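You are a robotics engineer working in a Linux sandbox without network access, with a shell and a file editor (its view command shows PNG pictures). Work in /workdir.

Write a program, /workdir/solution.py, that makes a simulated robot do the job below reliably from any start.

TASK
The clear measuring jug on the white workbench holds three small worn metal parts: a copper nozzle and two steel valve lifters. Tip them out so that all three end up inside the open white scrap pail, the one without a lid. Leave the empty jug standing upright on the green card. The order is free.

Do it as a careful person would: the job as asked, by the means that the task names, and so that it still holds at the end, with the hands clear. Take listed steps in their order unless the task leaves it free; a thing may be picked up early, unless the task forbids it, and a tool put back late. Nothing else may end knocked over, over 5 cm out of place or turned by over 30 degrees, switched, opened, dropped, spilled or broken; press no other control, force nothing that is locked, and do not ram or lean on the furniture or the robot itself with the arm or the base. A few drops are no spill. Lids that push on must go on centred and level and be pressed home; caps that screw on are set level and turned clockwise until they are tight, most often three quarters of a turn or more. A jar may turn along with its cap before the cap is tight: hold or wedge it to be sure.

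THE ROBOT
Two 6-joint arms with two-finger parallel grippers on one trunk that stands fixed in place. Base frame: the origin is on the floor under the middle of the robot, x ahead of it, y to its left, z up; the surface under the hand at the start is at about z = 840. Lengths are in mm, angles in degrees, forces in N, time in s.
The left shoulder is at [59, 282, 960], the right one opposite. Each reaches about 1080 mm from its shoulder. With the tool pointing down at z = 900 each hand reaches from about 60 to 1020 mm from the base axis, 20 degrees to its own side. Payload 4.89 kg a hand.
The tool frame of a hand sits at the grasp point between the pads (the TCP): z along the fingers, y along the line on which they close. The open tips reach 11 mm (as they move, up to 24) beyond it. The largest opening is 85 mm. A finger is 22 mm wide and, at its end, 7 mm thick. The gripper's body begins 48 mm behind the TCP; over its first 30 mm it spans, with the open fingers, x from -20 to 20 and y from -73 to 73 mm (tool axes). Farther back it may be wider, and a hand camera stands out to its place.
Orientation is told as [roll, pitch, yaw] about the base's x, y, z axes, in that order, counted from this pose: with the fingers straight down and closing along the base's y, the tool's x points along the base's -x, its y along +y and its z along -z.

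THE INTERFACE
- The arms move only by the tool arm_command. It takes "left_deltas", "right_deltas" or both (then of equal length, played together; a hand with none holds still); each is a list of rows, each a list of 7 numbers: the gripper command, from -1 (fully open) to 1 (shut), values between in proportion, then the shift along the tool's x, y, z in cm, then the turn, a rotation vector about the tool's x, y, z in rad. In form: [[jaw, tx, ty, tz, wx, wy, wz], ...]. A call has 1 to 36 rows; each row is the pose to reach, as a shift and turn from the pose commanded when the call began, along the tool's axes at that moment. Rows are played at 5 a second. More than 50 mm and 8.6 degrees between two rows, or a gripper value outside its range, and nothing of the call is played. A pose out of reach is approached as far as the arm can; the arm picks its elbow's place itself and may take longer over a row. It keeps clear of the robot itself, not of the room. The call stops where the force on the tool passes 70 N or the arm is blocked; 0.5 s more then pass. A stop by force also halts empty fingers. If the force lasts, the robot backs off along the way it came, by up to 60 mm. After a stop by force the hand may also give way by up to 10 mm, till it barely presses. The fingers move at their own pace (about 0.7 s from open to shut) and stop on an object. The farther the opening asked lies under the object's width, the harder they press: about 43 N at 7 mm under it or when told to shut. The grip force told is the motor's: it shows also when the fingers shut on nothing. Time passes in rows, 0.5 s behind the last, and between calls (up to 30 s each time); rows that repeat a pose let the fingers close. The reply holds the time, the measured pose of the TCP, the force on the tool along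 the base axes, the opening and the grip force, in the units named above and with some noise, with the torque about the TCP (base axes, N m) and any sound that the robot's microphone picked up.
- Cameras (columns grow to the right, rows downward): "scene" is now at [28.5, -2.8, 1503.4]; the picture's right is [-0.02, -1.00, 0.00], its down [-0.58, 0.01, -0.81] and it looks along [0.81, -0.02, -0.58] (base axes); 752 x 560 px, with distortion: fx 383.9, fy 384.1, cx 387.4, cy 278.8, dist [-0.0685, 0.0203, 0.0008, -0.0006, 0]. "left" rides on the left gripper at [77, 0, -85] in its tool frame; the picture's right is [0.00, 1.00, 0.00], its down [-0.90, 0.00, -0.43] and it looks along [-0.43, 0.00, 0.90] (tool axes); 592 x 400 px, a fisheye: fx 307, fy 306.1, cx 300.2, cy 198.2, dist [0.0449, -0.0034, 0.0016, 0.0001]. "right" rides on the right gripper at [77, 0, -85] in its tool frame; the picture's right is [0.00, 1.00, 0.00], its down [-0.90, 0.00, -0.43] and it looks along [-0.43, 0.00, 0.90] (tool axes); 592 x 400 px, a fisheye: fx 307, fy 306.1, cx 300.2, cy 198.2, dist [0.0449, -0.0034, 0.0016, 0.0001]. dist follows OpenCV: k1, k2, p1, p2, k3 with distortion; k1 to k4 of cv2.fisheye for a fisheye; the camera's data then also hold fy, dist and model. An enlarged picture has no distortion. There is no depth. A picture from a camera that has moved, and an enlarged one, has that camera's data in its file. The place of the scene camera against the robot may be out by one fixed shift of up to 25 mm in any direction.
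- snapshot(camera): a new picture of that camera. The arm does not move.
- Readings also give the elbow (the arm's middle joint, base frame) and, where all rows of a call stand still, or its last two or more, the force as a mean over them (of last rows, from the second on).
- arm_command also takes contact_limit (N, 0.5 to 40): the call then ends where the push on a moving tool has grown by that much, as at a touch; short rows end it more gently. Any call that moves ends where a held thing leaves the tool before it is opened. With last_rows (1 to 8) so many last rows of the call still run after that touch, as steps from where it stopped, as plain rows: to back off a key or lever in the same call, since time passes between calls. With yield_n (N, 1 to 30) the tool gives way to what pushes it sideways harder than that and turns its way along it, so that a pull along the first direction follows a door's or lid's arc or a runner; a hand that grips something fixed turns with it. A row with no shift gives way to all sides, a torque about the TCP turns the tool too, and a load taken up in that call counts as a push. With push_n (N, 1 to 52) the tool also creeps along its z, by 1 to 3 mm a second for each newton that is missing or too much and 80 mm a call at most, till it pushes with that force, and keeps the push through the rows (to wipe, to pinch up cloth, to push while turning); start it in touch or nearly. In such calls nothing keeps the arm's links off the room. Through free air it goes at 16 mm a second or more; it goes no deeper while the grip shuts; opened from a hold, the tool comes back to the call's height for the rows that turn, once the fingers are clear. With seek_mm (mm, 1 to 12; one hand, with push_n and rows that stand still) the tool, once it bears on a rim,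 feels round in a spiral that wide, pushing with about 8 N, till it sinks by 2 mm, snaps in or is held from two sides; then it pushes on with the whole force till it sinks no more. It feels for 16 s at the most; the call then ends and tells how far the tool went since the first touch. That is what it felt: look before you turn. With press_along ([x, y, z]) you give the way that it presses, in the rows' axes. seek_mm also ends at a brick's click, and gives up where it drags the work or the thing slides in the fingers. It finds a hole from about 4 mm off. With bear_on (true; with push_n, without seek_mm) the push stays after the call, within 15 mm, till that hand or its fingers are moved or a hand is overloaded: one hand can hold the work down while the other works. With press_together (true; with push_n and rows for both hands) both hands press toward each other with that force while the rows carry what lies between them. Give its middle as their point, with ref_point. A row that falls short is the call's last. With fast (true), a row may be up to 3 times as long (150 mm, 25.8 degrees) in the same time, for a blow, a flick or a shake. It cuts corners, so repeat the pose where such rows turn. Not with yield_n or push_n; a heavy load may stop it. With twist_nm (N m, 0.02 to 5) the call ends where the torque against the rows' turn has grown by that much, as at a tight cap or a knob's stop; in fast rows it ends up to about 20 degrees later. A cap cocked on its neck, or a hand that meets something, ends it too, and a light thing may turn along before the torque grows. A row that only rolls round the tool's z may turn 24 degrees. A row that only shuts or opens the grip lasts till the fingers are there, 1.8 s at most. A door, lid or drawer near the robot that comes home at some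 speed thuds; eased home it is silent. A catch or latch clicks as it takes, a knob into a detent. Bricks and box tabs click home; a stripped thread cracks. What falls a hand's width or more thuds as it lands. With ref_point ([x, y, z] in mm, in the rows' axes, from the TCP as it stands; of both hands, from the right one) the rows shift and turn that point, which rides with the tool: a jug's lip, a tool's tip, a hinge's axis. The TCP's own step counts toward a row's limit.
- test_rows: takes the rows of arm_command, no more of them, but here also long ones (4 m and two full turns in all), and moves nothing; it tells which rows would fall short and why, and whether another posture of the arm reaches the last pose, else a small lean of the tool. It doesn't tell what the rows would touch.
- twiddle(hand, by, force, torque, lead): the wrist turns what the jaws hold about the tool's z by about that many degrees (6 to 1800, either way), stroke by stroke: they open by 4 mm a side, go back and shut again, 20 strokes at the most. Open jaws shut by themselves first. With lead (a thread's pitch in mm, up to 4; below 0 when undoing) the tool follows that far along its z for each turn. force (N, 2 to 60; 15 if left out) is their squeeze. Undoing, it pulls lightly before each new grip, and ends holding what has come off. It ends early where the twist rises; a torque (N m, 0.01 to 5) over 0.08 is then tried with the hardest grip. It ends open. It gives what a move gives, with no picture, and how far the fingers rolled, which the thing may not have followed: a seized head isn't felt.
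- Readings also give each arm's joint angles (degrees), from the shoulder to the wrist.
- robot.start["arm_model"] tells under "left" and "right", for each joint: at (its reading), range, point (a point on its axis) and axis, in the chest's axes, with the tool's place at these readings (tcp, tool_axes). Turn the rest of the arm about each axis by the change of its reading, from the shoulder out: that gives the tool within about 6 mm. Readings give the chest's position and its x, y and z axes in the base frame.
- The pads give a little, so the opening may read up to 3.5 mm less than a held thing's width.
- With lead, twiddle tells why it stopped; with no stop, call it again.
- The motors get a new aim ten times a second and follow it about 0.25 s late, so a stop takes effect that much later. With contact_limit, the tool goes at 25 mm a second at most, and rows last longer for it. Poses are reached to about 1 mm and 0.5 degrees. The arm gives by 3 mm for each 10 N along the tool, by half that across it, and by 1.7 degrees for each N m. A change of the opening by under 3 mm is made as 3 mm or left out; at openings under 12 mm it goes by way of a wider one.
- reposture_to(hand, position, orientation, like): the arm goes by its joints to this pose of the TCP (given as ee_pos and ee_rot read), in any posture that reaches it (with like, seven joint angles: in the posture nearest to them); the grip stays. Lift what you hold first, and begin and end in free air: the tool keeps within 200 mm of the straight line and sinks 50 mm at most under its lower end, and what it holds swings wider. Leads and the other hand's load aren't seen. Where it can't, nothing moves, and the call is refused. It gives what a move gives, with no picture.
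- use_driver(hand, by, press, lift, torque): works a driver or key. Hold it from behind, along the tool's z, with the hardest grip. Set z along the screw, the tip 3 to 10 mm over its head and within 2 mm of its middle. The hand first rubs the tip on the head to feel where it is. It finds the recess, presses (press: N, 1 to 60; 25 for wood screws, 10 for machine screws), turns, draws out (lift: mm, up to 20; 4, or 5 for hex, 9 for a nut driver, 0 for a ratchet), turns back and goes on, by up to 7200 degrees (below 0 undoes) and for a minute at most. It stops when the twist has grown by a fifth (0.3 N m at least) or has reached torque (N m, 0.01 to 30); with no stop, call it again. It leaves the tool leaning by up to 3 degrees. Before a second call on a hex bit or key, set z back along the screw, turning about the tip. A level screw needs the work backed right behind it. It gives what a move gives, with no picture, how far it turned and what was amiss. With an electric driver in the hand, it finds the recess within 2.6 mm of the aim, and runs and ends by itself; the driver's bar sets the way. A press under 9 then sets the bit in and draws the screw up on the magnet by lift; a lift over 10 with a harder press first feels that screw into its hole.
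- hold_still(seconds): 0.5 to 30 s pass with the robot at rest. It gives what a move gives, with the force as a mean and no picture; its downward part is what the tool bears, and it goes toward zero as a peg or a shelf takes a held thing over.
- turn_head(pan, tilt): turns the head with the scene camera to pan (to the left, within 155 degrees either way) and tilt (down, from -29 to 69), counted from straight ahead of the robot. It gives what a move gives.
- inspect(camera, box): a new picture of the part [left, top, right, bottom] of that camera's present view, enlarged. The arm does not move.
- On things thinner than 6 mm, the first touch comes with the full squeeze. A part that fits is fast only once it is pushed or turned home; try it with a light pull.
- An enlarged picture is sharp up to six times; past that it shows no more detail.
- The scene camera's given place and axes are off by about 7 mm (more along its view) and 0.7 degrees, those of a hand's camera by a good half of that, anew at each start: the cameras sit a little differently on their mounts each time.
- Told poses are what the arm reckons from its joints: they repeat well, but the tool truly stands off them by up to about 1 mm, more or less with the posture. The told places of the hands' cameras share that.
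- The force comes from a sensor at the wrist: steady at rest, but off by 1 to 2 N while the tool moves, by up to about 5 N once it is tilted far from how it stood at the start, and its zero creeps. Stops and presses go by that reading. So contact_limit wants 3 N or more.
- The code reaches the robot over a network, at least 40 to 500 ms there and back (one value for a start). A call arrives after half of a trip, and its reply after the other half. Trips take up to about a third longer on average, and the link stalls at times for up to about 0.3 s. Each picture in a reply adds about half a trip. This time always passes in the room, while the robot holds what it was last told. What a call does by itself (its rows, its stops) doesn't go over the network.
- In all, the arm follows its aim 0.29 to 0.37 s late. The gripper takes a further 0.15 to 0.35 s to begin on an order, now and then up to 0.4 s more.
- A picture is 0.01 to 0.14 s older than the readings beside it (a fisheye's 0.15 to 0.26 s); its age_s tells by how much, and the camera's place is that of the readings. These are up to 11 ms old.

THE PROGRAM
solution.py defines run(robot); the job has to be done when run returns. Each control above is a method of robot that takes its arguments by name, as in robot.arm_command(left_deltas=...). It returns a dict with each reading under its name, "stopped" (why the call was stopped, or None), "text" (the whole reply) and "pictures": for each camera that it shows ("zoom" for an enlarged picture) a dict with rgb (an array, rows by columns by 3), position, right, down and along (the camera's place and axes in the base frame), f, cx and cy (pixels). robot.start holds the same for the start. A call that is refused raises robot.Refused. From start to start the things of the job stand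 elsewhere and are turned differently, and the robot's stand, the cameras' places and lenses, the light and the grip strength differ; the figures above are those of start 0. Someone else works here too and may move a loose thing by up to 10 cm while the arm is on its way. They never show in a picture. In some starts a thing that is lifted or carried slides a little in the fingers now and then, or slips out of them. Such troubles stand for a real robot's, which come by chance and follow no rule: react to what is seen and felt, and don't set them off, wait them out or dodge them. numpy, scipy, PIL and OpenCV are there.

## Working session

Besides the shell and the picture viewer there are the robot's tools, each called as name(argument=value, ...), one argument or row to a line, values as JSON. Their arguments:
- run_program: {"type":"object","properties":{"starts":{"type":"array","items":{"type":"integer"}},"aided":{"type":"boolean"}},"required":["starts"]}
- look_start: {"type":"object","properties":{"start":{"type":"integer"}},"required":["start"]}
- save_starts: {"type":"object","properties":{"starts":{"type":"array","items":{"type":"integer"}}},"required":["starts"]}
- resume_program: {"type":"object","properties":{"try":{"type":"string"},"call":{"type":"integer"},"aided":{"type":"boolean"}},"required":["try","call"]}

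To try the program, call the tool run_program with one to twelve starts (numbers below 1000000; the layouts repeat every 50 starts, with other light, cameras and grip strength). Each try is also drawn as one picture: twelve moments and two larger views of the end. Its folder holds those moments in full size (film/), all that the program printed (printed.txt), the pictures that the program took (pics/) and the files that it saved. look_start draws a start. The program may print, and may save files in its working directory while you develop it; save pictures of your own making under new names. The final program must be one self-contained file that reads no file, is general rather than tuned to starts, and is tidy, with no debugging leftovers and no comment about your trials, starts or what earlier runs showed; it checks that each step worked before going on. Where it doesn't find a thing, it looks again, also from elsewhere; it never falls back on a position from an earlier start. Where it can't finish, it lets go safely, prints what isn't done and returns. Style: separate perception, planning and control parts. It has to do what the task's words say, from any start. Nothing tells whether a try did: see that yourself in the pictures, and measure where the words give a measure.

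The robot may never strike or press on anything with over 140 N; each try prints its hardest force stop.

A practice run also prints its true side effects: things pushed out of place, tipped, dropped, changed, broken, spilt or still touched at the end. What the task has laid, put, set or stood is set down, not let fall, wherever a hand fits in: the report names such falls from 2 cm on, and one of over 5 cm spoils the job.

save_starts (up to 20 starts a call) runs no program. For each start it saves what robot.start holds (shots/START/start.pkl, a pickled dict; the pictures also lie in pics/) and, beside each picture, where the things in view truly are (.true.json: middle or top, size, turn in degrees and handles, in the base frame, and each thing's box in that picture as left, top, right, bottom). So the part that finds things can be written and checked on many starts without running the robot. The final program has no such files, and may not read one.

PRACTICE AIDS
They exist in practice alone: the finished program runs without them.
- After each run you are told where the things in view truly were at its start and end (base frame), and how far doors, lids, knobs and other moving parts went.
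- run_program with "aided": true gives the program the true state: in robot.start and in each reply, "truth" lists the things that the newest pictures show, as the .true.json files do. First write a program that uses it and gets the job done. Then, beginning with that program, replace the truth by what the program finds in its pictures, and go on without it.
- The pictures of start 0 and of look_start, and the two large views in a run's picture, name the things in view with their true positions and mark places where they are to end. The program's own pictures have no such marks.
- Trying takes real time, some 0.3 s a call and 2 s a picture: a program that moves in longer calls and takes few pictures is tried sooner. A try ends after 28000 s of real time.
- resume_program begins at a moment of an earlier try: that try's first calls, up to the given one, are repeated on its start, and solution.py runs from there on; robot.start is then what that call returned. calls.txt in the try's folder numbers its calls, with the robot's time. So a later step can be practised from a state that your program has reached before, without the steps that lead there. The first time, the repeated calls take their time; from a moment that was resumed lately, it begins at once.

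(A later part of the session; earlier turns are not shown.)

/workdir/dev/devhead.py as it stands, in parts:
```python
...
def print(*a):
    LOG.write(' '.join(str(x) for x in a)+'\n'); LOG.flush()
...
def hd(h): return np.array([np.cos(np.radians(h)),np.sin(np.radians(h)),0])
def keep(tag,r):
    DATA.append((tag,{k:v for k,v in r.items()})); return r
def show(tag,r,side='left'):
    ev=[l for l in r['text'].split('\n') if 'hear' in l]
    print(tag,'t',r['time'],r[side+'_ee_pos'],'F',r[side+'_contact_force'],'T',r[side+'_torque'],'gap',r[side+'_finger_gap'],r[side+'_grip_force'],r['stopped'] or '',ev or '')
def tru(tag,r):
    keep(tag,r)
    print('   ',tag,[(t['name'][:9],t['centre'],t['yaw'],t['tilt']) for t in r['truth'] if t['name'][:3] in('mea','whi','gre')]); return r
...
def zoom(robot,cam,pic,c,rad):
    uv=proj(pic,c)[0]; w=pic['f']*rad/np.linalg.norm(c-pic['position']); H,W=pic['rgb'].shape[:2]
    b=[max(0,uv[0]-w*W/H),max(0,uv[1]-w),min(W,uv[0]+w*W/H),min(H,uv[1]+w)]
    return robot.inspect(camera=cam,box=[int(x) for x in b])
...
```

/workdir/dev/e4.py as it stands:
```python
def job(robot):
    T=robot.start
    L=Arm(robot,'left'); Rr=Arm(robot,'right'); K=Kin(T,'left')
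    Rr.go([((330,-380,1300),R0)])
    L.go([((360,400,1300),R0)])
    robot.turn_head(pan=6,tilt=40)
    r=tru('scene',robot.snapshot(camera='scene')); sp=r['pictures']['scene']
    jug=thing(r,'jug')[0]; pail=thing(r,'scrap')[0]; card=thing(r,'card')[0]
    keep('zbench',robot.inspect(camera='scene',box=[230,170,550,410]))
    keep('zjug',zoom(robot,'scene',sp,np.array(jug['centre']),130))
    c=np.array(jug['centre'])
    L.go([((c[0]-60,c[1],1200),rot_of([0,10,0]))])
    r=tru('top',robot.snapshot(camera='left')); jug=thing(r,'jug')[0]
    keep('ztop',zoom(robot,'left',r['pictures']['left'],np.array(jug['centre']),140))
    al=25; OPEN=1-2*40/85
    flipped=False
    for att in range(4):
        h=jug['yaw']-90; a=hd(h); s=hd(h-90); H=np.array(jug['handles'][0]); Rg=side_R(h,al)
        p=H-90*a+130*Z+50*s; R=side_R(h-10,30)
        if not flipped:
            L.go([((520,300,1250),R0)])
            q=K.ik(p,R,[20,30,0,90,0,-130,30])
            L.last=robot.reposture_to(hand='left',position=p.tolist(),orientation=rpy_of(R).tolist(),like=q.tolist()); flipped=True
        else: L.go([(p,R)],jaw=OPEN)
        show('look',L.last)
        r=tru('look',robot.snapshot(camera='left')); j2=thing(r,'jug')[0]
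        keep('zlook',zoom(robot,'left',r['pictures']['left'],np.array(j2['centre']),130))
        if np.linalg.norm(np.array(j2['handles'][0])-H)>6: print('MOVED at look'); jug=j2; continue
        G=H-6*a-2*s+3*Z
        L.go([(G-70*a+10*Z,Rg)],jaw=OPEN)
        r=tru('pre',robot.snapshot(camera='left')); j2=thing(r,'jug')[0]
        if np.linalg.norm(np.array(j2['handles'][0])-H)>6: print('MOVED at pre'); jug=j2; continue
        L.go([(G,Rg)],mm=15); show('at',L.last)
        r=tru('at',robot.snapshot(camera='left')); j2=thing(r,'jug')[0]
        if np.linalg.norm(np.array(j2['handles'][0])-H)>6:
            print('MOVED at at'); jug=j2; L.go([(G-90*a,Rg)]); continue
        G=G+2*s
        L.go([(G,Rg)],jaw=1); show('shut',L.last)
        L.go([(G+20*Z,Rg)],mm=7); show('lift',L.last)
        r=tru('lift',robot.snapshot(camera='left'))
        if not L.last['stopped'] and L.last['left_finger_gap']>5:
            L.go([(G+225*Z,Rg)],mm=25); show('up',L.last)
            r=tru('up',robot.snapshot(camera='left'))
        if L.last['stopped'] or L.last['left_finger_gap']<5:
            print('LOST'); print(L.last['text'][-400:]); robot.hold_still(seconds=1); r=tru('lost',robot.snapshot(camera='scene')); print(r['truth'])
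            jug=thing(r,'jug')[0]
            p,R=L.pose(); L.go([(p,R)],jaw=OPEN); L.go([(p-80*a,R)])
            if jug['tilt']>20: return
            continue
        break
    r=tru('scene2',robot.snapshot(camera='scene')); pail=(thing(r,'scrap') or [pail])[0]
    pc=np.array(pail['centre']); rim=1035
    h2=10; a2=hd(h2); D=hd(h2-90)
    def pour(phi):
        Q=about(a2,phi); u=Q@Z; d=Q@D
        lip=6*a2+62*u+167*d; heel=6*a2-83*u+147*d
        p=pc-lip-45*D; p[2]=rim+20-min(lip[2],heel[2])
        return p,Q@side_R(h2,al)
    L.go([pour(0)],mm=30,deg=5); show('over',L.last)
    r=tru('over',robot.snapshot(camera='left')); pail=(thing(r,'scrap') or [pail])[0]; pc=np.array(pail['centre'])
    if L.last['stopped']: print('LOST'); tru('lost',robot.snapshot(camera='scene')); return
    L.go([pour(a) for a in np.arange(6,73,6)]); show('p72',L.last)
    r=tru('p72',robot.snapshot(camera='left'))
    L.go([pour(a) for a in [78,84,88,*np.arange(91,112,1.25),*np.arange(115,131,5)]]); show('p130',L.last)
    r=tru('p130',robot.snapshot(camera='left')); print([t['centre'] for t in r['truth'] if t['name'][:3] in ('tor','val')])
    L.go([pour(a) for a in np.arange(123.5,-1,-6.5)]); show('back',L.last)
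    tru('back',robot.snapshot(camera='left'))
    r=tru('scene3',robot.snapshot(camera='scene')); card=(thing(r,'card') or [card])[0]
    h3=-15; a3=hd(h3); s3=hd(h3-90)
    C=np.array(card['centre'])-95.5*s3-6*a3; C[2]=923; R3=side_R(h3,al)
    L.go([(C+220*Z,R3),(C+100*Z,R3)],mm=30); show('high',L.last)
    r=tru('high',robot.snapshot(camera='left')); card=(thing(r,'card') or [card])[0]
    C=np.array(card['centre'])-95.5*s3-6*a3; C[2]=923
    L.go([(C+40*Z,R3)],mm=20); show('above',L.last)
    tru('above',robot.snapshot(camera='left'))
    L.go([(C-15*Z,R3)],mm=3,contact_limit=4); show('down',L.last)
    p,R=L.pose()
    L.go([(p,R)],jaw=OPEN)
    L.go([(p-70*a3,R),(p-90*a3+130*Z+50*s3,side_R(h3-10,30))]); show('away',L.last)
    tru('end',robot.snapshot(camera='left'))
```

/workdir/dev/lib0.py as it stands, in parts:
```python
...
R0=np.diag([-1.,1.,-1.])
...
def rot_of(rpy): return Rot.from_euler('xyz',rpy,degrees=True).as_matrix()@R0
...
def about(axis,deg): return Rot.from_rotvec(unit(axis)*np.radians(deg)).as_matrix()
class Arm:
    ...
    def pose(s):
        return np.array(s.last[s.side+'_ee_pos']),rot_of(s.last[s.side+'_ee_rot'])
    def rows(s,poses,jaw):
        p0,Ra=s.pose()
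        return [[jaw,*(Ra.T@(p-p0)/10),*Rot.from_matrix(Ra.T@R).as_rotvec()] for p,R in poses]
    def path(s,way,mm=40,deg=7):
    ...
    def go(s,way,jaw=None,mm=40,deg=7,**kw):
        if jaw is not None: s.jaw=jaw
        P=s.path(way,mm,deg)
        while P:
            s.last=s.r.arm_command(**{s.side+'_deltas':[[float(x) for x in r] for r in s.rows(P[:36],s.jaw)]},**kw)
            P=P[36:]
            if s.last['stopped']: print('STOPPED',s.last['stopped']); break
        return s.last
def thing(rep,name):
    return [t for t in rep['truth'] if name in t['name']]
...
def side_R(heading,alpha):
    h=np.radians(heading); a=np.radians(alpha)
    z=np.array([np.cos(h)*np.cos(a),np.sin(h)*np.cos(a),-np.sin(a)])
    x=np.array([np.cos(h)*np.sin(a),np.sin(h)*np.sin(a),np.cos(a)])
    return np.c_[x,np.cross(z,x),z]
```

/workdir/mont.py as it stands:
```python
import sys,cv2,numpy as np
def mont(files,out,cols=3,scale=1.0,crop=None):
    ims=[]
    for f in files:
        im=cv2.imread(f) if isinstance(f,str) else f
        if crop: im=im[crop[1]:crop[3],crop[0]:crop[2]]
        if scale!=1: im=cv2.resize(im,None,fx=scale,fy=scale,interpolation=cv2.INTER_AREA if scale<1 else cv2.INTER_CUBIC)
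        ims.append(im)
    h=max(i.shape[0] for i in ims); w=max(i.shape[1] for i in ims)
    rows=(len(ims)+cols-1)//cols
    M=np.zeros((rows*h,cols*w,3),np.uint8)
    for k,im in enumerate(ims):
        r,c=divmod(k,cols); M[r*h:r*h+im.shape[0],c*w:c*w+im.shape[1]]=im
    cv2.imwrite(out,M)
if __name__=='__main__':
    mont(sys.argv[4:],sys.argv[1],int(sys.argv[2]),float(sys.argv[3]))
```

run_program(
  starts=[6,1,3],
  aided=true,
)

```text
start 6: the program ran to its end; ended at 64 s after 60 calls; force stops 0; side effects: none; picture: runs/006_start6/film.png
truly, at the start (base frame, mm): torch nozzle middle [714.0, 170.0, 870.0], turned -45.0 degrees; white scrap pail middle [940.0, 64.0, 937.0], turned -117.0 degrees; valve lifter middle [701.0, 218.0, 869.0], turned -45.0 degrees; valve lifter middle [744.0, 204.0, 869.0], turned -45.0 degrees; measuring jug middle [711.0, 209.0, 912.0], turned 135.0 degrees; green parts card middle [500.0, 76.0, 840.0], turned 57.0 degrees
truly, at the end (base frame, mm): torch nozzle middle [778.0, 176.0, 870.0], turned -65.0 degrees; white scrap pail middle [940.0, 64.0, 937.0], turned -117.0 degrees; valve lifter middle [782.0, 225.0, 869.0], turned -65.0 degrees; valve lifter middle [818.0, 198.0, 869.0], turned -66.0 degrees; measuring jug middle [788.0, 213.0, 912.0], turned 115.0 degrees; green parts card middle [500.0, 76.0, 840.0], turned 57.0 degrees

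start 1: the program ran to its end; ended at 66 s after 60 calls; force stops 0; side effects: none; picture: runs/006_start1/film.png
truly, at the start (base frame, mm): torch nozzle middle [714.0, 170.0, 870.0], turned -45.0 degrees; white scrap pail middle [940.0, 64.0, 937.0], turned -117.0 degrees; valve lifter middle [701.0, 218.0, 869.0], turned -45.0 degrees; valve lifter middle [744.0, 204.0, 869.0], turned -45.0 degrees; measuring jug middle [711.0, 209.0, 912.0], turned 135.0 degrees; green parts card middle [536.0, -1.0, 840.0], turned 5.0 degrees
truly, at the end (base frame, mm): torch nozzle middle [779.0, 178.0, 870.0], turned -68.0 degrees; white scrap pail middle [940.0, 64.0, 937.0], turned -117.0 degrees; valve lifter middle [786.0, 227.0, 869.0], turned -67.0 degrees; valve lifter middle [820.0, 198.0, 869.0], turned -68.0 degrees; measuring jug middle [790.0, 215.0, 912.0], turned 113.0 degrees; green parts card middle [536.0, -1.0, 840.0], turned 5.0 degrees

start 3: the program ran to its end; ended at 66 s after 60 calls; force stops 0; side effects: none; picture: runs/006_start3/film.png
truly, at the start (base frame, mm): torch nozzle middle [714.0, 170.0, 870.0], turned -45.0 degrees; white scrap pail middle [940.0, 64.0, 937.0], turned -117.0 degrees; valve lifter middle [701.0, 218.0, 869.0], turned -45.0 degrees; valve lifter middle [744.0, 204.0, 869.0], turned -45.0 degrees; measuring jug middle [711.0, 209.0, 912.0], turned 135.0 degrees; green parts card middle [575.0, -92.0, 840.0], turned 74.0 degrees
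truly, at the end (base frame, mm): torch nozzle middle [779.0, 177.0, 870.0], turned -65.0 degrees; white scrap pail middle [940.0, 64.0, 937.0], turned -117.0 degrees; valve lifter middle [782.0, 226.0, 869.0], turned -65.0 degrees; valve lifter middle [818.0, 199.0, 869.0], turned -65.0 degrees; measuring jug middle [789.0, 214.0, 912.0], turned 115.0 degrees; green parts card middle [575.0, -92.0, 840.0], turned 74.0 degrees
```

```bash
cd /workdir; head -12 runs/006_start6/log.txt | cut -c1-220; P=runs/006_start6/pics; python3 mont.py v/m1.png 3 1 $(ls $P/*left.png | sed -n 3,5p)
```

```text
    scene [('white scr', [940.0, 64.0, 937.0], -117.0, 0), ('measuring', [711.0, 209.0, 912.0], 135.0, 0), ('green par', [500.0, 76.0, 840.0], 57.0, 0)]
    top [('white scr', [940.0, 64.0, 937.0], -117.0, 0), ('measuring', [711.0, 209.0, 912.0], 135.0, 0), ('green par', [500.0, 76.0, 840.0], 57.0, 0)]
look t 15.7 [626.1, 166.2, 1049.9] F [-1.9, -0.6, -0.4] T [0.15, -0.15, -0.06] gap 85.3 0.0  
    look [('white scr', [940.0, 64.0, 937.0], -117.0, 0), ('measuring', [711.0, 209.0, 912.0], 135.0, 0), ('green par', [500.0, 76.0, 840.0], 57.0, 0), ('white bea', [1016.0, 199.0, 870.0], -82.0, 0)]
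    pre [('white scr', [940.0, 64.0, 937.0], -117.0, 0), ('measuring', [711.0, 209.0, 912.0], 135.0, 0), ('green par', [500.0, 76.0, 840.0], 57.0, 0), ('white bea', [1016.0, 199.0, 870.0], -82.0, 0)]
at t 19.4 [647.8, 261.6, 923.6] F [-3.1, -1.1, 0.2] T [0.1, -0.08, -0.11] gap 40.0 0.1  
    at [('white scr', [940.0, 64.0, 937.0], -117.0, 0), ('measuring', [716.0, 211.0, 913.0], 132.0, 0), ('green par', [500.0, 76.0, 840.0], 57.0, 0), ('white bea', [1016.0, 199.0, 870.0], -82.0, 0)]
MOVED at at
look t 22.5 [627.9, 173.1, 1050.5] F [-2.4, -1.1, -0.9] T [0.21, -0.25, -0.06] gap 40.0 0.1  
    look [('white scr', [940.0, 64.0, 937.0], -117.0, 0), ('measuring', [716.0, 211.0, 912.0], 132.0, 0), ('green par', [500.0, 76.0, 840.0], 57.0, 0), ('white bea', [1016.0, 199.0, 870.0], -82.0, 0)]
    pre [('white scr', [940.0, 64.0, 937.0], -117.0, 0), ('measuring', [716.0, 211.0, 912.0], 132.0, 0), ('green par', [500.0, 76.0, 840.0], 57.0, 0), ('white bea', [1016.0, 199.0, 870.0], -82.0, 0)]
at t 26.5 [655.7, 267.1, 923.5] F [-2.8, -0.2, -0.4] T [0.15, -0.18, -0.1] gap 40.0 0.0  
```

View /workdir/v/m1.png

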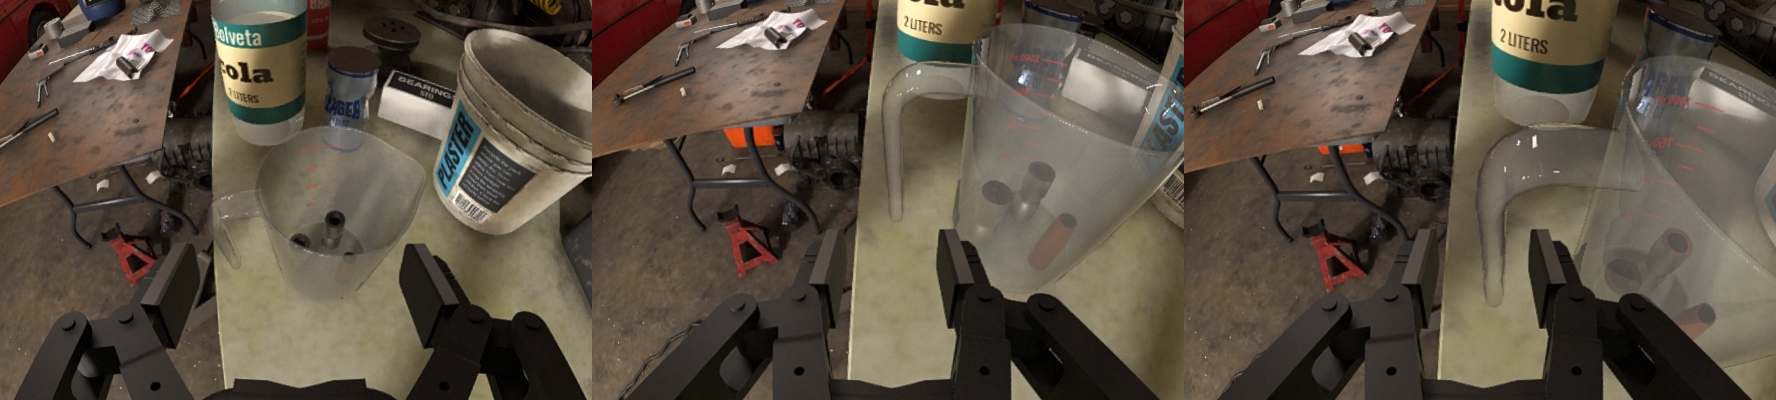

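```bash
cd /workdir; python3 - <<'E'
s=open('dev/e4.py').read()
s=s.replace("al=25; OPEN=1-2*40/85","al=15; OPEN=1-2*38/85")
s=s.replace("""        G=H-6*a-2*s+3*Z
        L.go([(G-70*a+10*Z,Rg)],jaw=OPEN)""","""        a1=hd(h-15); R1=side_R(h-15,al)
        G=H-9*a1-1*s+3*Z
        L.go([(G-70*a1+10*Z,R1)],jaw=OPEN)""")
s=s.replace("L.go([(G,Rg)],mm=15); show('at',L.last)","L.go([(G,R1)],mm=15); show('at',L.last)")
s=s.replace("L.go([(G-90*a,Rg)]); continue","L.go([(G-90*a1,R1)]); continue")
s=s.replace("        G=G+2*s\n","        G=H-8*a+3*Z\n        L.go([(G,Rg)],jaw=1-2*20/85,deg=3)\n")
s=s.replace("6*a2","8*a2").replace("6*a3","8*a3")
s=s.replace("""    L.go([(p,R)],jaw=OPEN)
    L.go([(p-70*a3,R),""","""    L.go([(p,R)],jaw=1-2*24/85)
    L.go([(p-70*a3,R),""")
open('dev/e4.py','w').write(s)
E
cat dev/lib0.py dev/devhead.py dev/e4.py > solution.py
cat > dev/sumlog.py <<'E'
import sys; sys.path.insert(0,'dev')
from lib0 import *
np.set_printoptions(precision=0,suppress=True)
# jug pose relative to the hand at each picture
for f in sys.argv[1:]:
    D=pickle.load(open(f+'/data.pkl','rb')); o=f[5:]
    L=open(f+'/log.txt').read()
    import re
    o+=' grip '+(re.findall(r'shut t.*gap (\S+ \S+)',L) or ['?'])[-1]+' '+str(re.findall(r'MOVED.*|LOST',L))+'\n  '
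    for tag,r in D:
        j=[t for t in r.get('truth',[]) if 'jug' in t['name']]
        if tag in ('at','lift','up','over','p72','p130','back','high','above') and j:
            pic=r['pictures']['left']; 
            z=0.9025*pic['along']-0.4308*pic['down']; x=-0.4308*pic['along']-0.9025*pic['down']; tcp=pic['position']-77*x+85*z
            R=np.c_[x,pic['right'],z]
            o+=f"{tag} h{R.T@(np.array(j[0]['handles'][0])-tcp)} c{R.T@(np.array(j[0]['centre'])-tcp)} t{j[0]['tilt']}; "
    print(o)
E
```

```text
(no output)
```

run_program(
  starts=[6,1,3],
  aided=true,
)

```text
start 6: the program ran to its end; ended at 54 s after 41 calls; force stops 0; side effects: none; picture: runs/007_start6/film.png
truly, at the start (base frame, mm): torch nozzle middle [714.0, 170.0, 870.0], turned -45.0 degrees; white scrap pail middle [940.0, 64.0, 937.0], turned -117.0 degrees; valve lifter middle [701.0, 218.0, 869.0], turned -45.0 degrees; valve lifter middle [744.0, 204.0, 869.0], turned -45.0 degrees; measuring jug middle [711.0, 209.0, 912.0], turned 135.0 degrees; green parts card middle [500.0, 76.0, 840.0], turned 57.0 degrees
truly, at the end (base frame, mm): torch nozzle middle [950.0, 125.0, 852.0], turned 86.0 degrees; white scrap pail middle [942.0, 65.0, 937.0], turned -116.0 degrees; valve lifter middle [909.0, 93.0, 853.0], turned -63.0 degrees; valve lifter middle [961.0, 94.0, 853.0], turned -102.0 degrees; measuring jug middle [506.0, 91.0, 913.0], turned 76.0 degrees; green parts card middle [500.0, 76.0, 840.0], turned 57.0 degrees

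start 1: the program ran to its end; ended at 56 s after 41 calls; force stops 0; side effects: none; picture: runs/007_start1/film.png
truly, at the start (base frame, mm): torch nozzle middle [714.0, 170.0, 870.0], turned -45.0 degrees; white scrap pail middle [940.0, 64.0, 937.0], turned -117.0 degrees; valve lifter middle [701.0, 218.0, 869.0], turned -45.0 degrees; valve lifter middle [744.0, 204.0, 869.0], turned -45.0 degrees; measuring jug middle [711.0, 209.0, 912.0], turned 135.0 degrees; green parts card middle [536.0, -1.0, 840.0], turned 5.0 degrees
truly, at the end (base frame, mm): torch nozzle middle [929.0, -8.0, 852.0], turned 132.0 degrees; white scrap pail middle [944.0, 36.0, 937.0], turned -118.0 degrees; valve lifter middle [898.0, 13.0, 853.0], turned -169.0 degrees; valve lifter middle [913.0, 66.0, 853.0], turned -142.0 degrees; measuring jug middle [541.0, 14.0, 913.0], turned 76.0 degrees; green parts card middle [536.0, -1.0, 840.0], turned 5.0 degrees

start 3: the program ran to its end; ended at 55 s after 41 calls; force stops 0; side effects: none; picture: runs/007_start3/film.png
truly, at the start (base frame, mm): torch nozzle middle [714.0, 170.0, 870.0], turned -45.0 degrees; white scrap pail middle [940.0, 64.0, 937.0], turned -117.0 degrees; valve lifter middle [701.0, 218.0, 869.0], turned -45.0 degrees; valve lifter middle [744.0, 204.0, 869.0], turned -45.0 degrees; measuring jug middle [711.0, 209.0, 912.0], turned 135.0 degrees; green parts card middle [575.0, -92.0, 840.0], turned 74.0 degrees
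truly, at the end (base frame, mm): torch nozzle middle [933.0, 88.0, 852.0], turned 5.0 degrees; white scrap pail middle [946.0, 54.0, 937.0], turned -115.0 degrees; valve lifter middle [949.0, 9.0, 868.0], turned -175.0 degrees; valve lifter middle [965.0, 97.0, 853.0], turned 168.0 degrees; measuring jug middle [588.0, -78.0, 913.0], turned 82.0 degrees; green parts card middle [575.0, -93.0, 840.0], turned 74.0 degrees
```

```bash
cd /workdir; python3 dev/sumlog.py runs/007_start{6,1,3};  P=runs/007_start6/pics; python3 mont.py v/m1.png 4 0.78 $(ls $P/*left.png | tail -n +3)
```

```text
007_start6 grip 9.9 23.5 []
  at h[ 0.  1. 10.] c[-2. 78. 32.] t0; lift h[-1. -0.  9.] c[-12.  81.  12.] t4; up h[-1.  0.  9.] c[-12.  80.  12.] t3; over h[-1.  0.  9.] c[-11.  80.  12.] t3; p72 h[-1. -0.  9.] c[-11.  80.  13.] t74; p130 h[-1. -0.  9.] c[-10.  80.  13.] t120; back h[-0. -0.  9.] c[-11.  80.  12.] t122; high h[-1. -1.  8.] c[-11.  80.  13.] t3; above h[-1.  0.  9.] c[-11.  80.  12.] t2; 
007_start1 grip 10.1 28.7 []
  at h[1. 1. 8.] c[-1. 78. 31.] t0; lift h[-1. -0.  7.] c[-12.  80.  11.] t4; up h[-1.  0.  7.] c[-13.  80.  11.] t2; over h[-1.  1.  8.] c[-12.  80.  11.] t3; p72 h[-1.  0.  8.] c[-11.  80.  11.] t74; p130 h[-1.  0.  8.] c[-12.  80.  11.] t118; back h[-1. -0.  8.] c[-11.  80.  11.] t122; high h[-1.  0.  8.] c[-11.  81.  11.] t3; above h[-2.  1.  8.] c[-11.  80.  11.] t2; 
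007_start3 grip 10.0 30.0 []
  at h[-1.  1.  9.] c[-3. 78. 31.] t0; lift h[-2. -0.  7.] c[-13.  80.   9.] t4; up h[-2. -0.  7.] c[-13.  80.  10.] t2; over h[-2.  0.  8.] c[-14.  81.  10.] t3; p72 h[-1. -1.  7.] c[-12.  80.  11.] t74; p130 h[-7. -0. 11.] c[-15.  80.  18.] t117; back h[-8. -1. 11.] c[-16.  79.  17.] t121; high h[-7.  0. 11.] c[-16.  81.  18.] t3; above h[-7.  1. 11.] c[-16.  81.  17.] t3; 
```

View /workdir/v/m1.png

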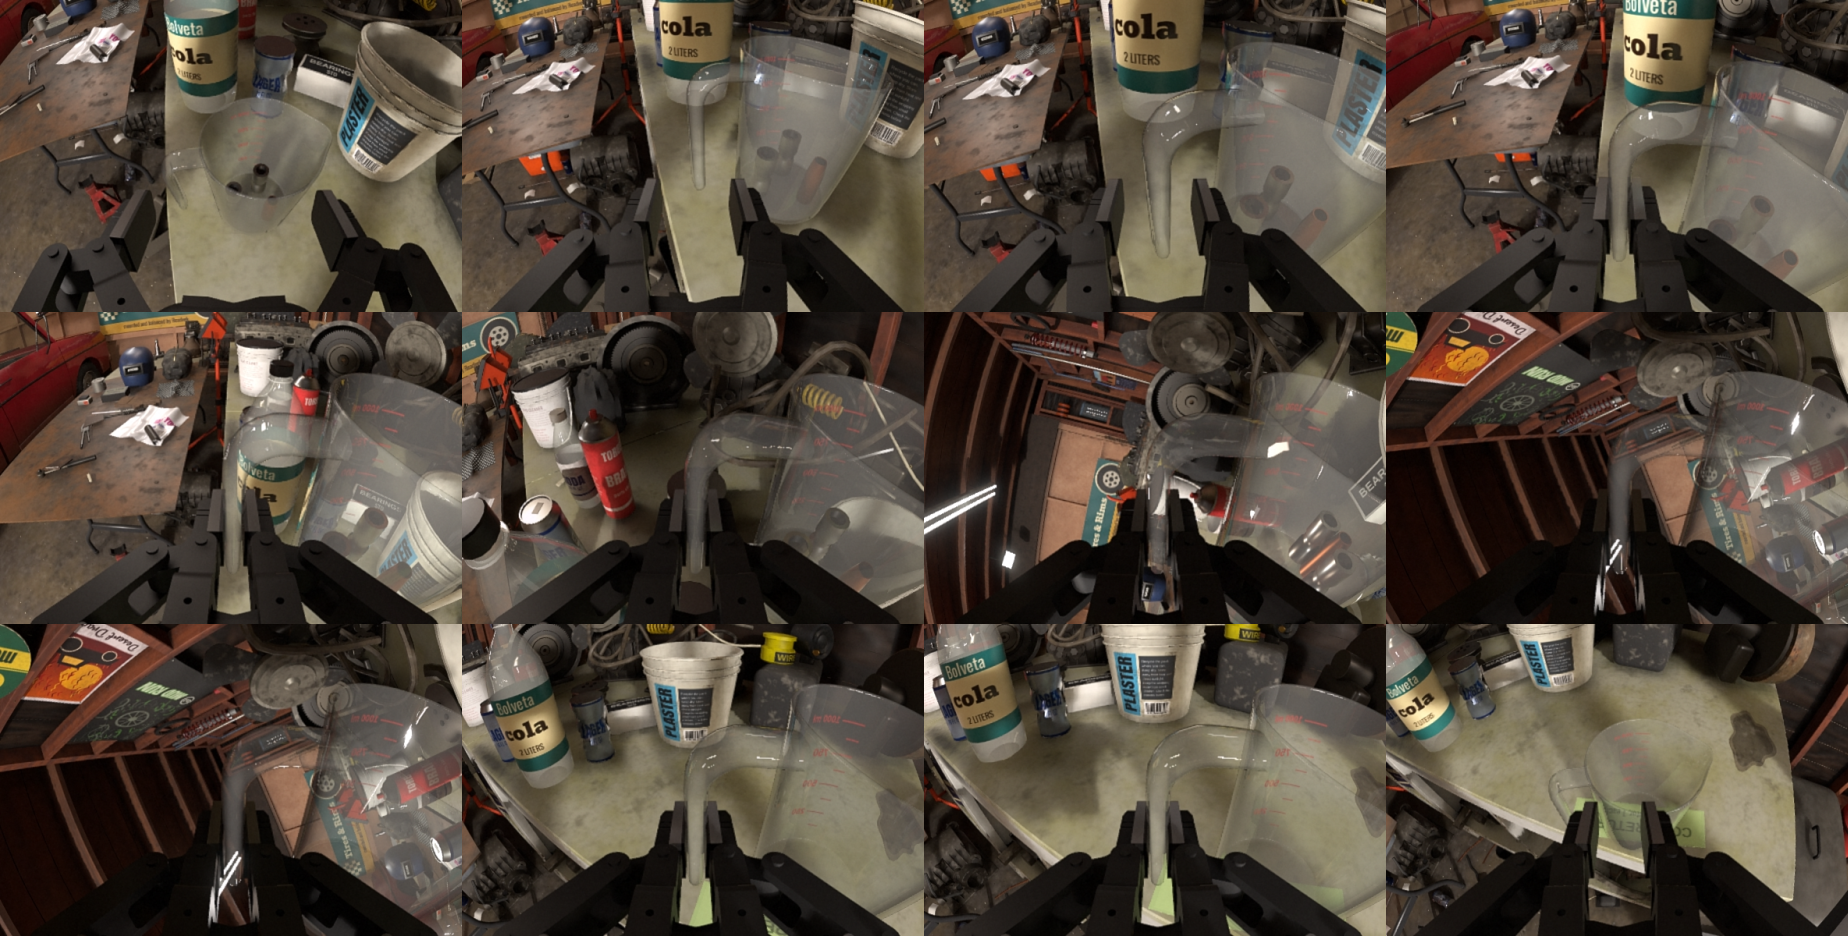

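```bash
cd /workdir; grep -v '^   ' runs/007_start6/log.txt | tail -n +6 | cut -c1-330; grep -A1 -h STOPPED runs/007_start1/log.txt | cut -c1-250 | head -4
```

```text
over t 30.0 [895.4, 271.9, 1137.7] F [-3.5, -0.9, -5.5] T [0.47, -0.24, 0.05] gap 9.9 24.0  
p72 t 33.7 [906.1, 216.1, 1221.0] F [-2.6, -0.5, -4.4] T [0.11, -0.08, -0.03] gap 9.6 23.5  
p130 t 39.0 [925.6, 86.1, 1230.6] F [-3.6, -0.4, -3.0] T [0.06, -0.11, -0.1] gap 9.6 24.1  ['heard: thud, thud, thud']
[[950.0, 125.0, 852.0], [909.0, 93.0, 853.0], [961.0, 94.0, 853.0]]
back t 40.0 [925.7, 82.1, 1228.3] F [-2.6, -0.4, -2.3] T [0.0, -0.01, -0.05] gap 9.6 23.9  
high t 45.5 [518.0, 170.8, 1022.6] F [-2.3, -1.0, -2.9] T [0.19, -0.26, 0.27] gap 9.6 23.5  
above t 47.0 [517.3, 170.6, 962.9] F [-2.6, 0.2, -3.0] T [0.15, -0.27, 0.09] gap 9.6 23.7  
STOPPED stopped in row 16 (left hand): the force on the tool changed by as much as was asked; the commanded pose now lies on the row's line, as far along as the tool got
down t 50.8 [517.2, 170.1, 926.1] F [-2.6, -1.1, -2.3] T [-0.06, -0.3, 0.21] gap 9.9 24.3 stopped in row 16 (left hand): the force on the tool changed by as much as was asked; the commanded pose now lies on the row's line, as far along as the tool got 
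away t 54.1 [416.8, 144.9, 1055.8] F [-1.9, -0.2, -1.7] T [-0.03, -0.32, 0.12] gap 24.1 0.1  
STOPPED stopped in row 15 (left hand): the force on the tool changed by as much as was asked; the commanded pose now lies on the row's line, as far along as the tool got
down t 52.4 [553.5, 93.1, 927.2] F [2.1, -3.0, -2.2] T [0.07, -0.02, 0.26] gap 9.7 29.4 stopped in row 15 (left hand): the force on the tool changed by as much as was asked; the commanded pose now lies on the row's line, as far along as the tool got 
```

```bash
cd /workdir; tail -22 runs/007_start6/calls.txt | head -14 | tr '\n' ';'; cat > dev/e5.py <<'E'
def job(robot):
    L=Arm(robot,'left'); L.last=robot.hold_still(seconds=.5); L.jaw=1
    Z=np.array([0,0,1.]); pc=np.array([940,64,937.]); rim=1035; al=15
    h2=10; a2=hd(h2); D=hd(h2-90)
    def pour(phi):
        Q=about(a2,phi); u=Q@Z; d=Q@D
        lip=8*a2+62*u+167*d; heel=8*a2-83*u+147*d
        p=pc-lip-45*D; p[2]=rim+20-min(lip[2],heel[2])
        return p,Q@side_R(h2,al)
    P=L.path([pour(a) for a in [78,84,88,*np.arange(91,112,1.25),*np.arange(115,131,5)]])
    print(robot.test_rows(left_deltas=[[float(x) for x in r] for r in L.rows(P,1)])['text'])
    L.go(P); print(L.last['text'])
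    L.go([pour(a) for a in np.arange(123.5,-1,-6.5)]); print(L.last['text'])
E
cat dev/lib0.py dev/devhead.py dev/e5.py > solution.py
```

```text
20 24.5 s arm_command;21 24.6 s snapshot;22 27.2 s arm_command;23 27.2 s snapshot;24 27.4 s snapshot;25 30.0 s arm_command;26 30.1 s snapshot;27 33.7 s arm_command;28 33.8 s snapshot;29 39.0 s arm_command;30 39.0 s snapshot;31 40.0 s arm_command;32 40.1 s snapshot;33 40.3 s snapshot;
```

resume_program(
  try="runs/007_start6",
  call=28,
  aided=true,
)

```text
start 6: the program ran to its end; ended at 41 s after 4 calls; force stops 0; side effects: jug tipped; jug is still touched; picture: runs/008_start6/film.png
truly, at the start (base frame, mm): torch nozzle middle [714.0, 170.0, 870.0], turned -45.0 degrees; white scrap pail middle [940.0, 64.0, 937.0], turned -117.0 degrees; valve lifter middle [701.0, 218.0, 869.0], turned -45.0 degrees; valve lifter middle [744.0, 204.0, 869.0], turned -45.0 degrees; measuring jug middle [711.0, 209.0, 912.0], turned 135.0 degrees; green parts card middle [500.0, 76.0, 840.0], turned 57.0 degrees
truly, at the end (base frame, mm): torch nozzle middle [896.0, 46.0, 852.0], turned 62.0 degrees; white scrap pail middle [940.0, 64.0, 937.0], turned -117.0 degrees; valve lifter middle [936.0, 9.0, 868.0], turned -36.0 degrees; valve lifter middle [934.0, 49.0, 853.0], turned -140.0 degrees; measuring jug middle [927.0, 131.0, 1166.0], turned -82.0 degrees; green parts card middle [500.0, 76.0, 840.0], turned 57.0 degrees; black bottle cap middle [856.0, 382.0, 1152.0], turned -82.0 degrees; yellow wire reel middle [1002.0, -179.0, 1026.0], turned -82.0 degrees; dented drink can middle [903.0, 280.0, 907.0], turned -82.0 degrees; white bearing box middle [1016.0, 199.0, 870.0],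 turned -82.0 degrees; cola bottle middle [856.0, 382.0, 992.0], turned -82.0 degrees; small fuel tank middle [987.0, -243.0, 975.0], turned -45.0 degrees; intake manifold middle [1174.0, 41.0, 1015.0], turned 45.0 degrees
```

```bash
cd /workdir; grep -v '^right\|^chest\|^head' runs/008_start6/log.txt | cut -c1-500
```

```text
left hand would fall short: row 22, 23, 24 (row 22: joint 3 at its end (1 is at the shoulder); short by 9.0 mm and 2.0 degrees; no clear posture reaches the last pose from here; it does with the tool turned by [12.0, -20.0, -19.0] degrees about the base axes)
time: 40.4
left_ee_pos: [926.0, 86.4, 1230.4]
left_ee_rot: [-98.3, -26.4, 116.7]
left_contact_force: [-2.9, -0.7, -2.0]
left_torque: [-0.01, 0.02, -0.03]
left_finger_gap: 9.6
left_grip_force: 23.1
left_joint angles: [23.5, 63.1, 0.0, 5.2, -11.0, -136.0, -124.4]
left_elbow: [404.9, 262.0, 1152.1]
left hand out of reach, approached as far as the arm can: row 22 (row 22: joint 3 at its end (1 is at the shoulder); short by 9.0 mm and 2.0 degrees)
left joints allow a turn about the tool's z of: [50.0, -300.0]
heard: thud, thud
time: 41.3
left_ee_pos: [925.9, 78.4, 1228.0]
left_ee_rot: [-98.9, -29.3, 116.9]
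left_contact_force: [-2.9, -0.9, -2.3]
left_torque: [0.0, -0.02, -0.01]
left_finger_gap: 9.6
left_grip_force: 23.9
left_joint angles: [24.0, 65.2, 0.0, 1.4, -12.2, -136.0, -127.7]
left_elbow: [410.0, 256.8, 1138.1]
left hand out of reach, approached as far as the arm can: row 1 (row 1: joint 3 at its end (1 is at the shoulder); short by 12.0 mm and 3.0 degrees)
left joints allow a turn about the tool's z of: [40.0, -300.0]
```

```bash
cd /workdir; python3 - <<'E'
s=open('dev/e4.py').read()
i=s.index("    r=tru('scene2'"); j=s.index("    r=tru('scene3'")
s=s[:i]+'''    r=tru('scene2',robot.snapshot(camera='scene')); pail=(thing(r,'scrap') or [pail])[0]
    pc=np.array(pail['centre']); rim=1035
    h2=-18; a2=hd(h2); D=hd(h2-90)
    S=pc-300*hd(-15); S[2]=1170
    L.go([(S,side_R(-30,al))],mm=30,deg=6); show('over',L.last)
    r=tru('over',robot.snapshot(camera='left')); pail=(thing(r,'scrap') or [pail])[0]; pc=np.array(pail['centre'])
    tru('rpail',robot.snapshot(camera='right'))
    if L.last['stopped']: print('LOST'); tru('lost',robot.snapshot(camera='scene')); return
    def pour(phi):
        Q=about(D,6*min(1,phi/70))@about(a2,phi); u=Q@Z; d=Q@D
        lip=8*Q@a2+62*u+167*d; heel=8*Q@a2-83*u+147*d
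        p=pc-lip-42*D-10*a2; p[2]=rim+np.interp(phi,[90,110],[20,8])-min(lip[2],heel[2])
        return p,Q@side_R(h2,al)
    p,R=pour(65)
    L.go([(p-120*a2+10*Z,R),(p,R)],deg=6); show('p65',L.last)
    L.last=robot.hold_still(seconds=1); show('w65',L.last)
    r=tru('p72',robot.snapshot(camera='left')); pail=(thing(r,'scrap') or [pail])[0]
    if np.linalg.norm(pc-pail['centre'])>5: print('MOVED pail'); pc=np.array(pail['centre'])
    tru('rpour',robot.snapshot(camera='right')); tru('spour',robot.snapshot(camera='scene'))
    L.go([pour(a) for a in [70,75,80,84,88,91,93,*np.arange(94,108,.5)]]); show('p108',L.last)
    L.go([pour(a) for a in [*np.arange(108,112,.5),113,115,118,121,124]]); show('p124',L.last); print([l for l in L.last['text'].split('\\n') if 'reach' in l], L.last['left_joint angles'])
    r=tru('p130',robot.snapshot(camera='left')); print([t['centre'] for t in r['truth'] if t['name'][:3] in ('tor','val')])
    L.go([pour(a) for a in [*np.arange(118,65,-6),65]])
    L.last=robot.hold_still(seconds=1); show('w65',L.last)
    L.go([(p-120*a2+10*Z,R),(S,side_R(-30,al))],deg=6); show('back',L.last)
    tru('back',robot.snapshot(camera='left'))
'''+s[j:]
s=s.replace("Rr.go([((330,-380,1300),R0)])","Rr.go([((480,-330,1300),rot_of([0,-20,40]))])")
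s=s.replace("G+225*Z","G+247*Z")
s+='''    p=pc-170*hd(-20); p[2]=1230
    L.go([(L.pose()[0]*[1,1,0]+1200*Z,side_R(-20,30)),(p,side_R(-20,35))],jaw=-1); show('peer',L.last)
    r=tru('peer',robot.snapshot(camera='left')); keep('zpeer',zoom(robot,'left',r['pictures']['left'],pc,110))
    L.go([((500,250,1250),side_R(-20,30))])
    tru('send',robot.snapshot(camera='scene'))
'''
open('dev/e4.py','w').write(s)
E
cat dev/lib0.py dev/devhead.py dev/e4.py > solution.py
```

```text
(no output)
```

run_program(
  starts=[5,8,9,10,11,12],
  aided=true,
)

```text
start 5: the program ran to its end; ended at 76 s after 53 calls; force stops 0; side effects: none; picture: runs/009_start5/film.png
truly, at the start (base frame, mm): torch nozzle middle [785.0, 170.0, 870.0], turned -45.0 degrees; white scrap pail middle [1011.0, 64.0, 937.0], turned -117.0 degrees; valve lifter middle [772.0, 218.0, 869.0], turned -45.0 degrees; valve lifter middle [815.0, 204.0, 869.0], turned -45.0 degrees; measuring jug middle [782.0, 208.0, 912.0], turned 135.0 degrees; green parts card middle [573.0, 42.0, 840.0], turned 60.0 degrees
truly, at the end (base frame, mm): torch nozzle middle [1015.0, 103.0, 852.0], turned -6.0 degrees; white scrap pail middle [1010.0, 58.0, 937.0], turned -117.0 degrees; valve lifter middle [1000.0, 20.0, 853.0], turned -85.0 degrees; measuring jug middle [573.0, 54.0, 913.0], turned 65.0 degrees; green parts card middle [573.0, 42.0, 840.0], turned 60.0 degrees
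truly, parts that move: engine fan turns from 0 (shut) to 360 (open) degrees: -0 at the start, -0 to -0 on the way, -0 at the end

start 8: the program ran to its end; ended at 80 s after 53 calls; force stops 0; side effects: none; picture: runs/009_start8/film.png
truly, at the start (base frame, mm): torch nozzle middle [714.0, 170.0, 870.0], turned -45.0 degrees; white scrap pail middle [940.0, 64.0, 937.0], turned -117.0 degrees; valve lifter middle [701.0, 218.0, 869.0], turned -45.0 degrees; valve lifter middle [744.0, 204.0, 869.0], turned -45.0 degrees; measuring jug middle [711.0, 208.0, 912.0], turned 135.0 degrees; green parts card middle [617.0, -21.0, 840.0], turned -178.0 degrees; black bottle cap middle [856.0, 382.0, 1152.0], turned -82.0 degrees
truly, at the end (base frame, mm): torch nozzle middle [951.0, 82.0, 852.0], turned -62.0 degrees; white scrap pail middle [938.0, 62.0, 937.0], turned -117.0 degrees; valve lifter middle [899.0, 32.0, 853.0], turned -143.0 degrees; valve lifter middle [949.0, 4.0, 868.0], turned 171.0 degrees; measuring jug middle [619.0, -5.0, 913.0], turned 75.0 degrees; green parts card middle [618.0, -21.0, 840.0], turned -178.0 degrees; black bottle cap middle [856.0, 382.0, 1152.0], turned -82.0 degrees; brake drum hub middle [763.0, -407.0, 980.0], turned -21.0 degrees
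truly, parts that move: engine fan turns from 0 (shut) to 360 (open) degrees: -0 at the start, -0 to -0 on the way, -0 at the end

start 9: the program ran to its end; ended at 97 s after 53 calls; force stops 0; side effects: none; picture: runs/009_start9/film.png
truly, at the start (base frame, mm): torch nozzle middle [714.0, 170.0, 870.0], turned -45.0 degrees; white scrap pail middle [940.0, 64.0, 937.0], turned -117.0 degrees; valve lifter middle [701.0, 218.0, 869.0], turned -45.0 degrees; valve lifter middle [744.0, 204.0, 869.0], turned -45.0 degrees; measuring jug middle [711.0, 209.0, 912.0], turned 135.0 degrees; green parts card middle [619.0, -24.0, 840.0], turned 88.0 degrees
truly, at the end (base frame, mm): torch nozzle middle [928.0, 93.0, 852.0], turned 172.0 degrees; white scrap pail middle [943.0, 54.0, 937.0], turned -116.0 degrees; valve lifter middle [928.0, 5.0, 853.0], turned 70.0 degrees; valve lifter middle [987.0, 89.0, 853.0], turned 35.0 degrees; measuring jug middle [624.0, -9.0, 913.0], turned 76.0 degrees; green parts card middle [619.0, -24.0, 840.0], turned 88.0 degrees; black bottle cap middle [856.0, 382.0, 1152.0], turned -82.0 degrees; brake drum hub middle [763.0, -406.0, 980.0], turned -21.0 degrees
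truly, parts that move: engine fan turns from 0 (shut) to 360 (open) degrees: -0 at the start, -0 to -0 on the way, -0 at the end

start 10: the program ran to its end; ended at 78 s after 53 calls; force stops 0; side effects: none; picture: runs/009_start10/film.png
truly, at the start (base frame, mm): torch nozzle middle [750.0, 134.0, 870.0], turned -45.0 degrees; white scrap pail middle [975.0, 28.0, 937.0], turned -117.0 degrees; valve lifter middle [737.0, 182.0, 869.0], turned -45.0 degrees; valve lifter middle [779.0, 168.0, 869.0], turned -45.0 degrees; measuring jug middle [746.0, 173.0, 912.0], turned 135.0 degrees; green parts card middle [580.0, 27.0, 840.0], turned 143.0 degrees
truly, at the end (base frame, mm): torch nozzle middle [1024.0, 13.0, 852.0], turned -19.0 degrees; white scrap pail middle [979.0, 11.0, 937.0], turned -117.0 degrees; valve lifter middle [963.0, 28.0, 853.0], turned -19.0 degrees; valve lifter middle [993.0, -34.0, 853.0], turned -49.0 degrees; measuring jug middle [584.0, 43.0, 913.0], turned 74.0 degrees; green parts card middle [580.0, 27.0, 840.0], turned 143.0 degrees; black bottle cap middle [892.0, 347.0, 1152.0], turned -82.0 degrees
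truly, parts that move: engine fan turns from 0 (shut) to 360 (open) degrees: -0 at the start, -0 to -0 on the way, -0 at the end

start 11: the program ran to its end; ended at 83 s after 53 calls; force stops 0; side effects: none; picture: runs/009_start11/film.png
truly, at the start (base frame, mm): torch nozzle middle [714.0, 170.0, 870.0], turned -45.0 degrees; white scrap pail middle [940.0, 64.0, 937.0], turned -117.0 degrees; valve lifter middle [701.0, 218.0, 869.0], turned -45.0 degrees; valve lifter middle [744.0, 204.0, 869.0], turned -45.0 degrees; measuring jug middle [711.0, 208.0, 912.0], turned 135.0 degrees; green parts card middle [610.0, -101.0, 840.0], turned -171.0 degrees
truly, at the end (base frame, mm): torch nozzle middle [919.0, 80.0, 852.0], turned -51.0 degrees; white scrap pail middle [936.0, 55.0, 937.0], turned -120.0 degrees; valve lifter middle [886.0, 39.0, 853.0], turned 18.0 degrees; valve lifter middle [950.0, 43.0, 853.0], turned -24.0 degrees; measuring jug middle [616.0, -87.0, 913.0], turned 76.0 degrees; green parts card middle [610.0, -101.0, 840.0], turned -171.0 degrees; black bottle cap middle [856.0, 382.0, 1152.0], turned -82.0 degrees; brake drum hub middle [763.0, -407.0, 980.0], turned -21.0 degrees
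truly, parts that move: engine fan turns from 0 (shut) to 360 (open) degrees: -0 at the start, -0 to -0 on the way, -0 at the end

start 12: the program ran to its end; ended at 78 s after 53 calls; force stops 0; side effects: none; picture: runs/009_start12/film.png
truly, at the start (base frame, mm): torch nozzle middle [750.0, 134.0, 870.0], turned -45.0 degrees; white scrap pail middle [975.0, 28.0, 937.0], turned -117.0 degrees; valve lifter middle [737.0, 182.0, 869.0], turned -45.0 degrees; valve lifter middle [779.0, 168.0, 869.0], turned -45.0 degrees; measuring jug middle [746.0, 173.0, 912.0], turned 135.0 degrees; green parts card middle [536.0, -17.0, 840.0], turned -141.0 degrees
truly, at the end (base frame, mm): torch nozzle middle [1006.0, -3.0, 852.0], turned 99.0 degrees; white scrap pail middle [976.0, 29.0, 937.0], turned -117.0 degrees; valve lifter middle [988.0, 81.0, 853.0], turned 98.0 degrees; valve lifter middle [961.0, 38.0, 853.0], turned -34.0 degrees; measuring jug middle [541.0, -1.0, 913.0], turned 76.0 degrees; green parts card middle [536.0, -17.0, 840.0], turned -141.0 degrees; black bottle cap middle [892.0, 347.0, 1152.0], turned -82.0 degrees
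truly, parts that move: engine fan turns from 0 (shut) to 360 (open) degrees: -0 at the start, -0 to -0 on the way, -0 at the end
```

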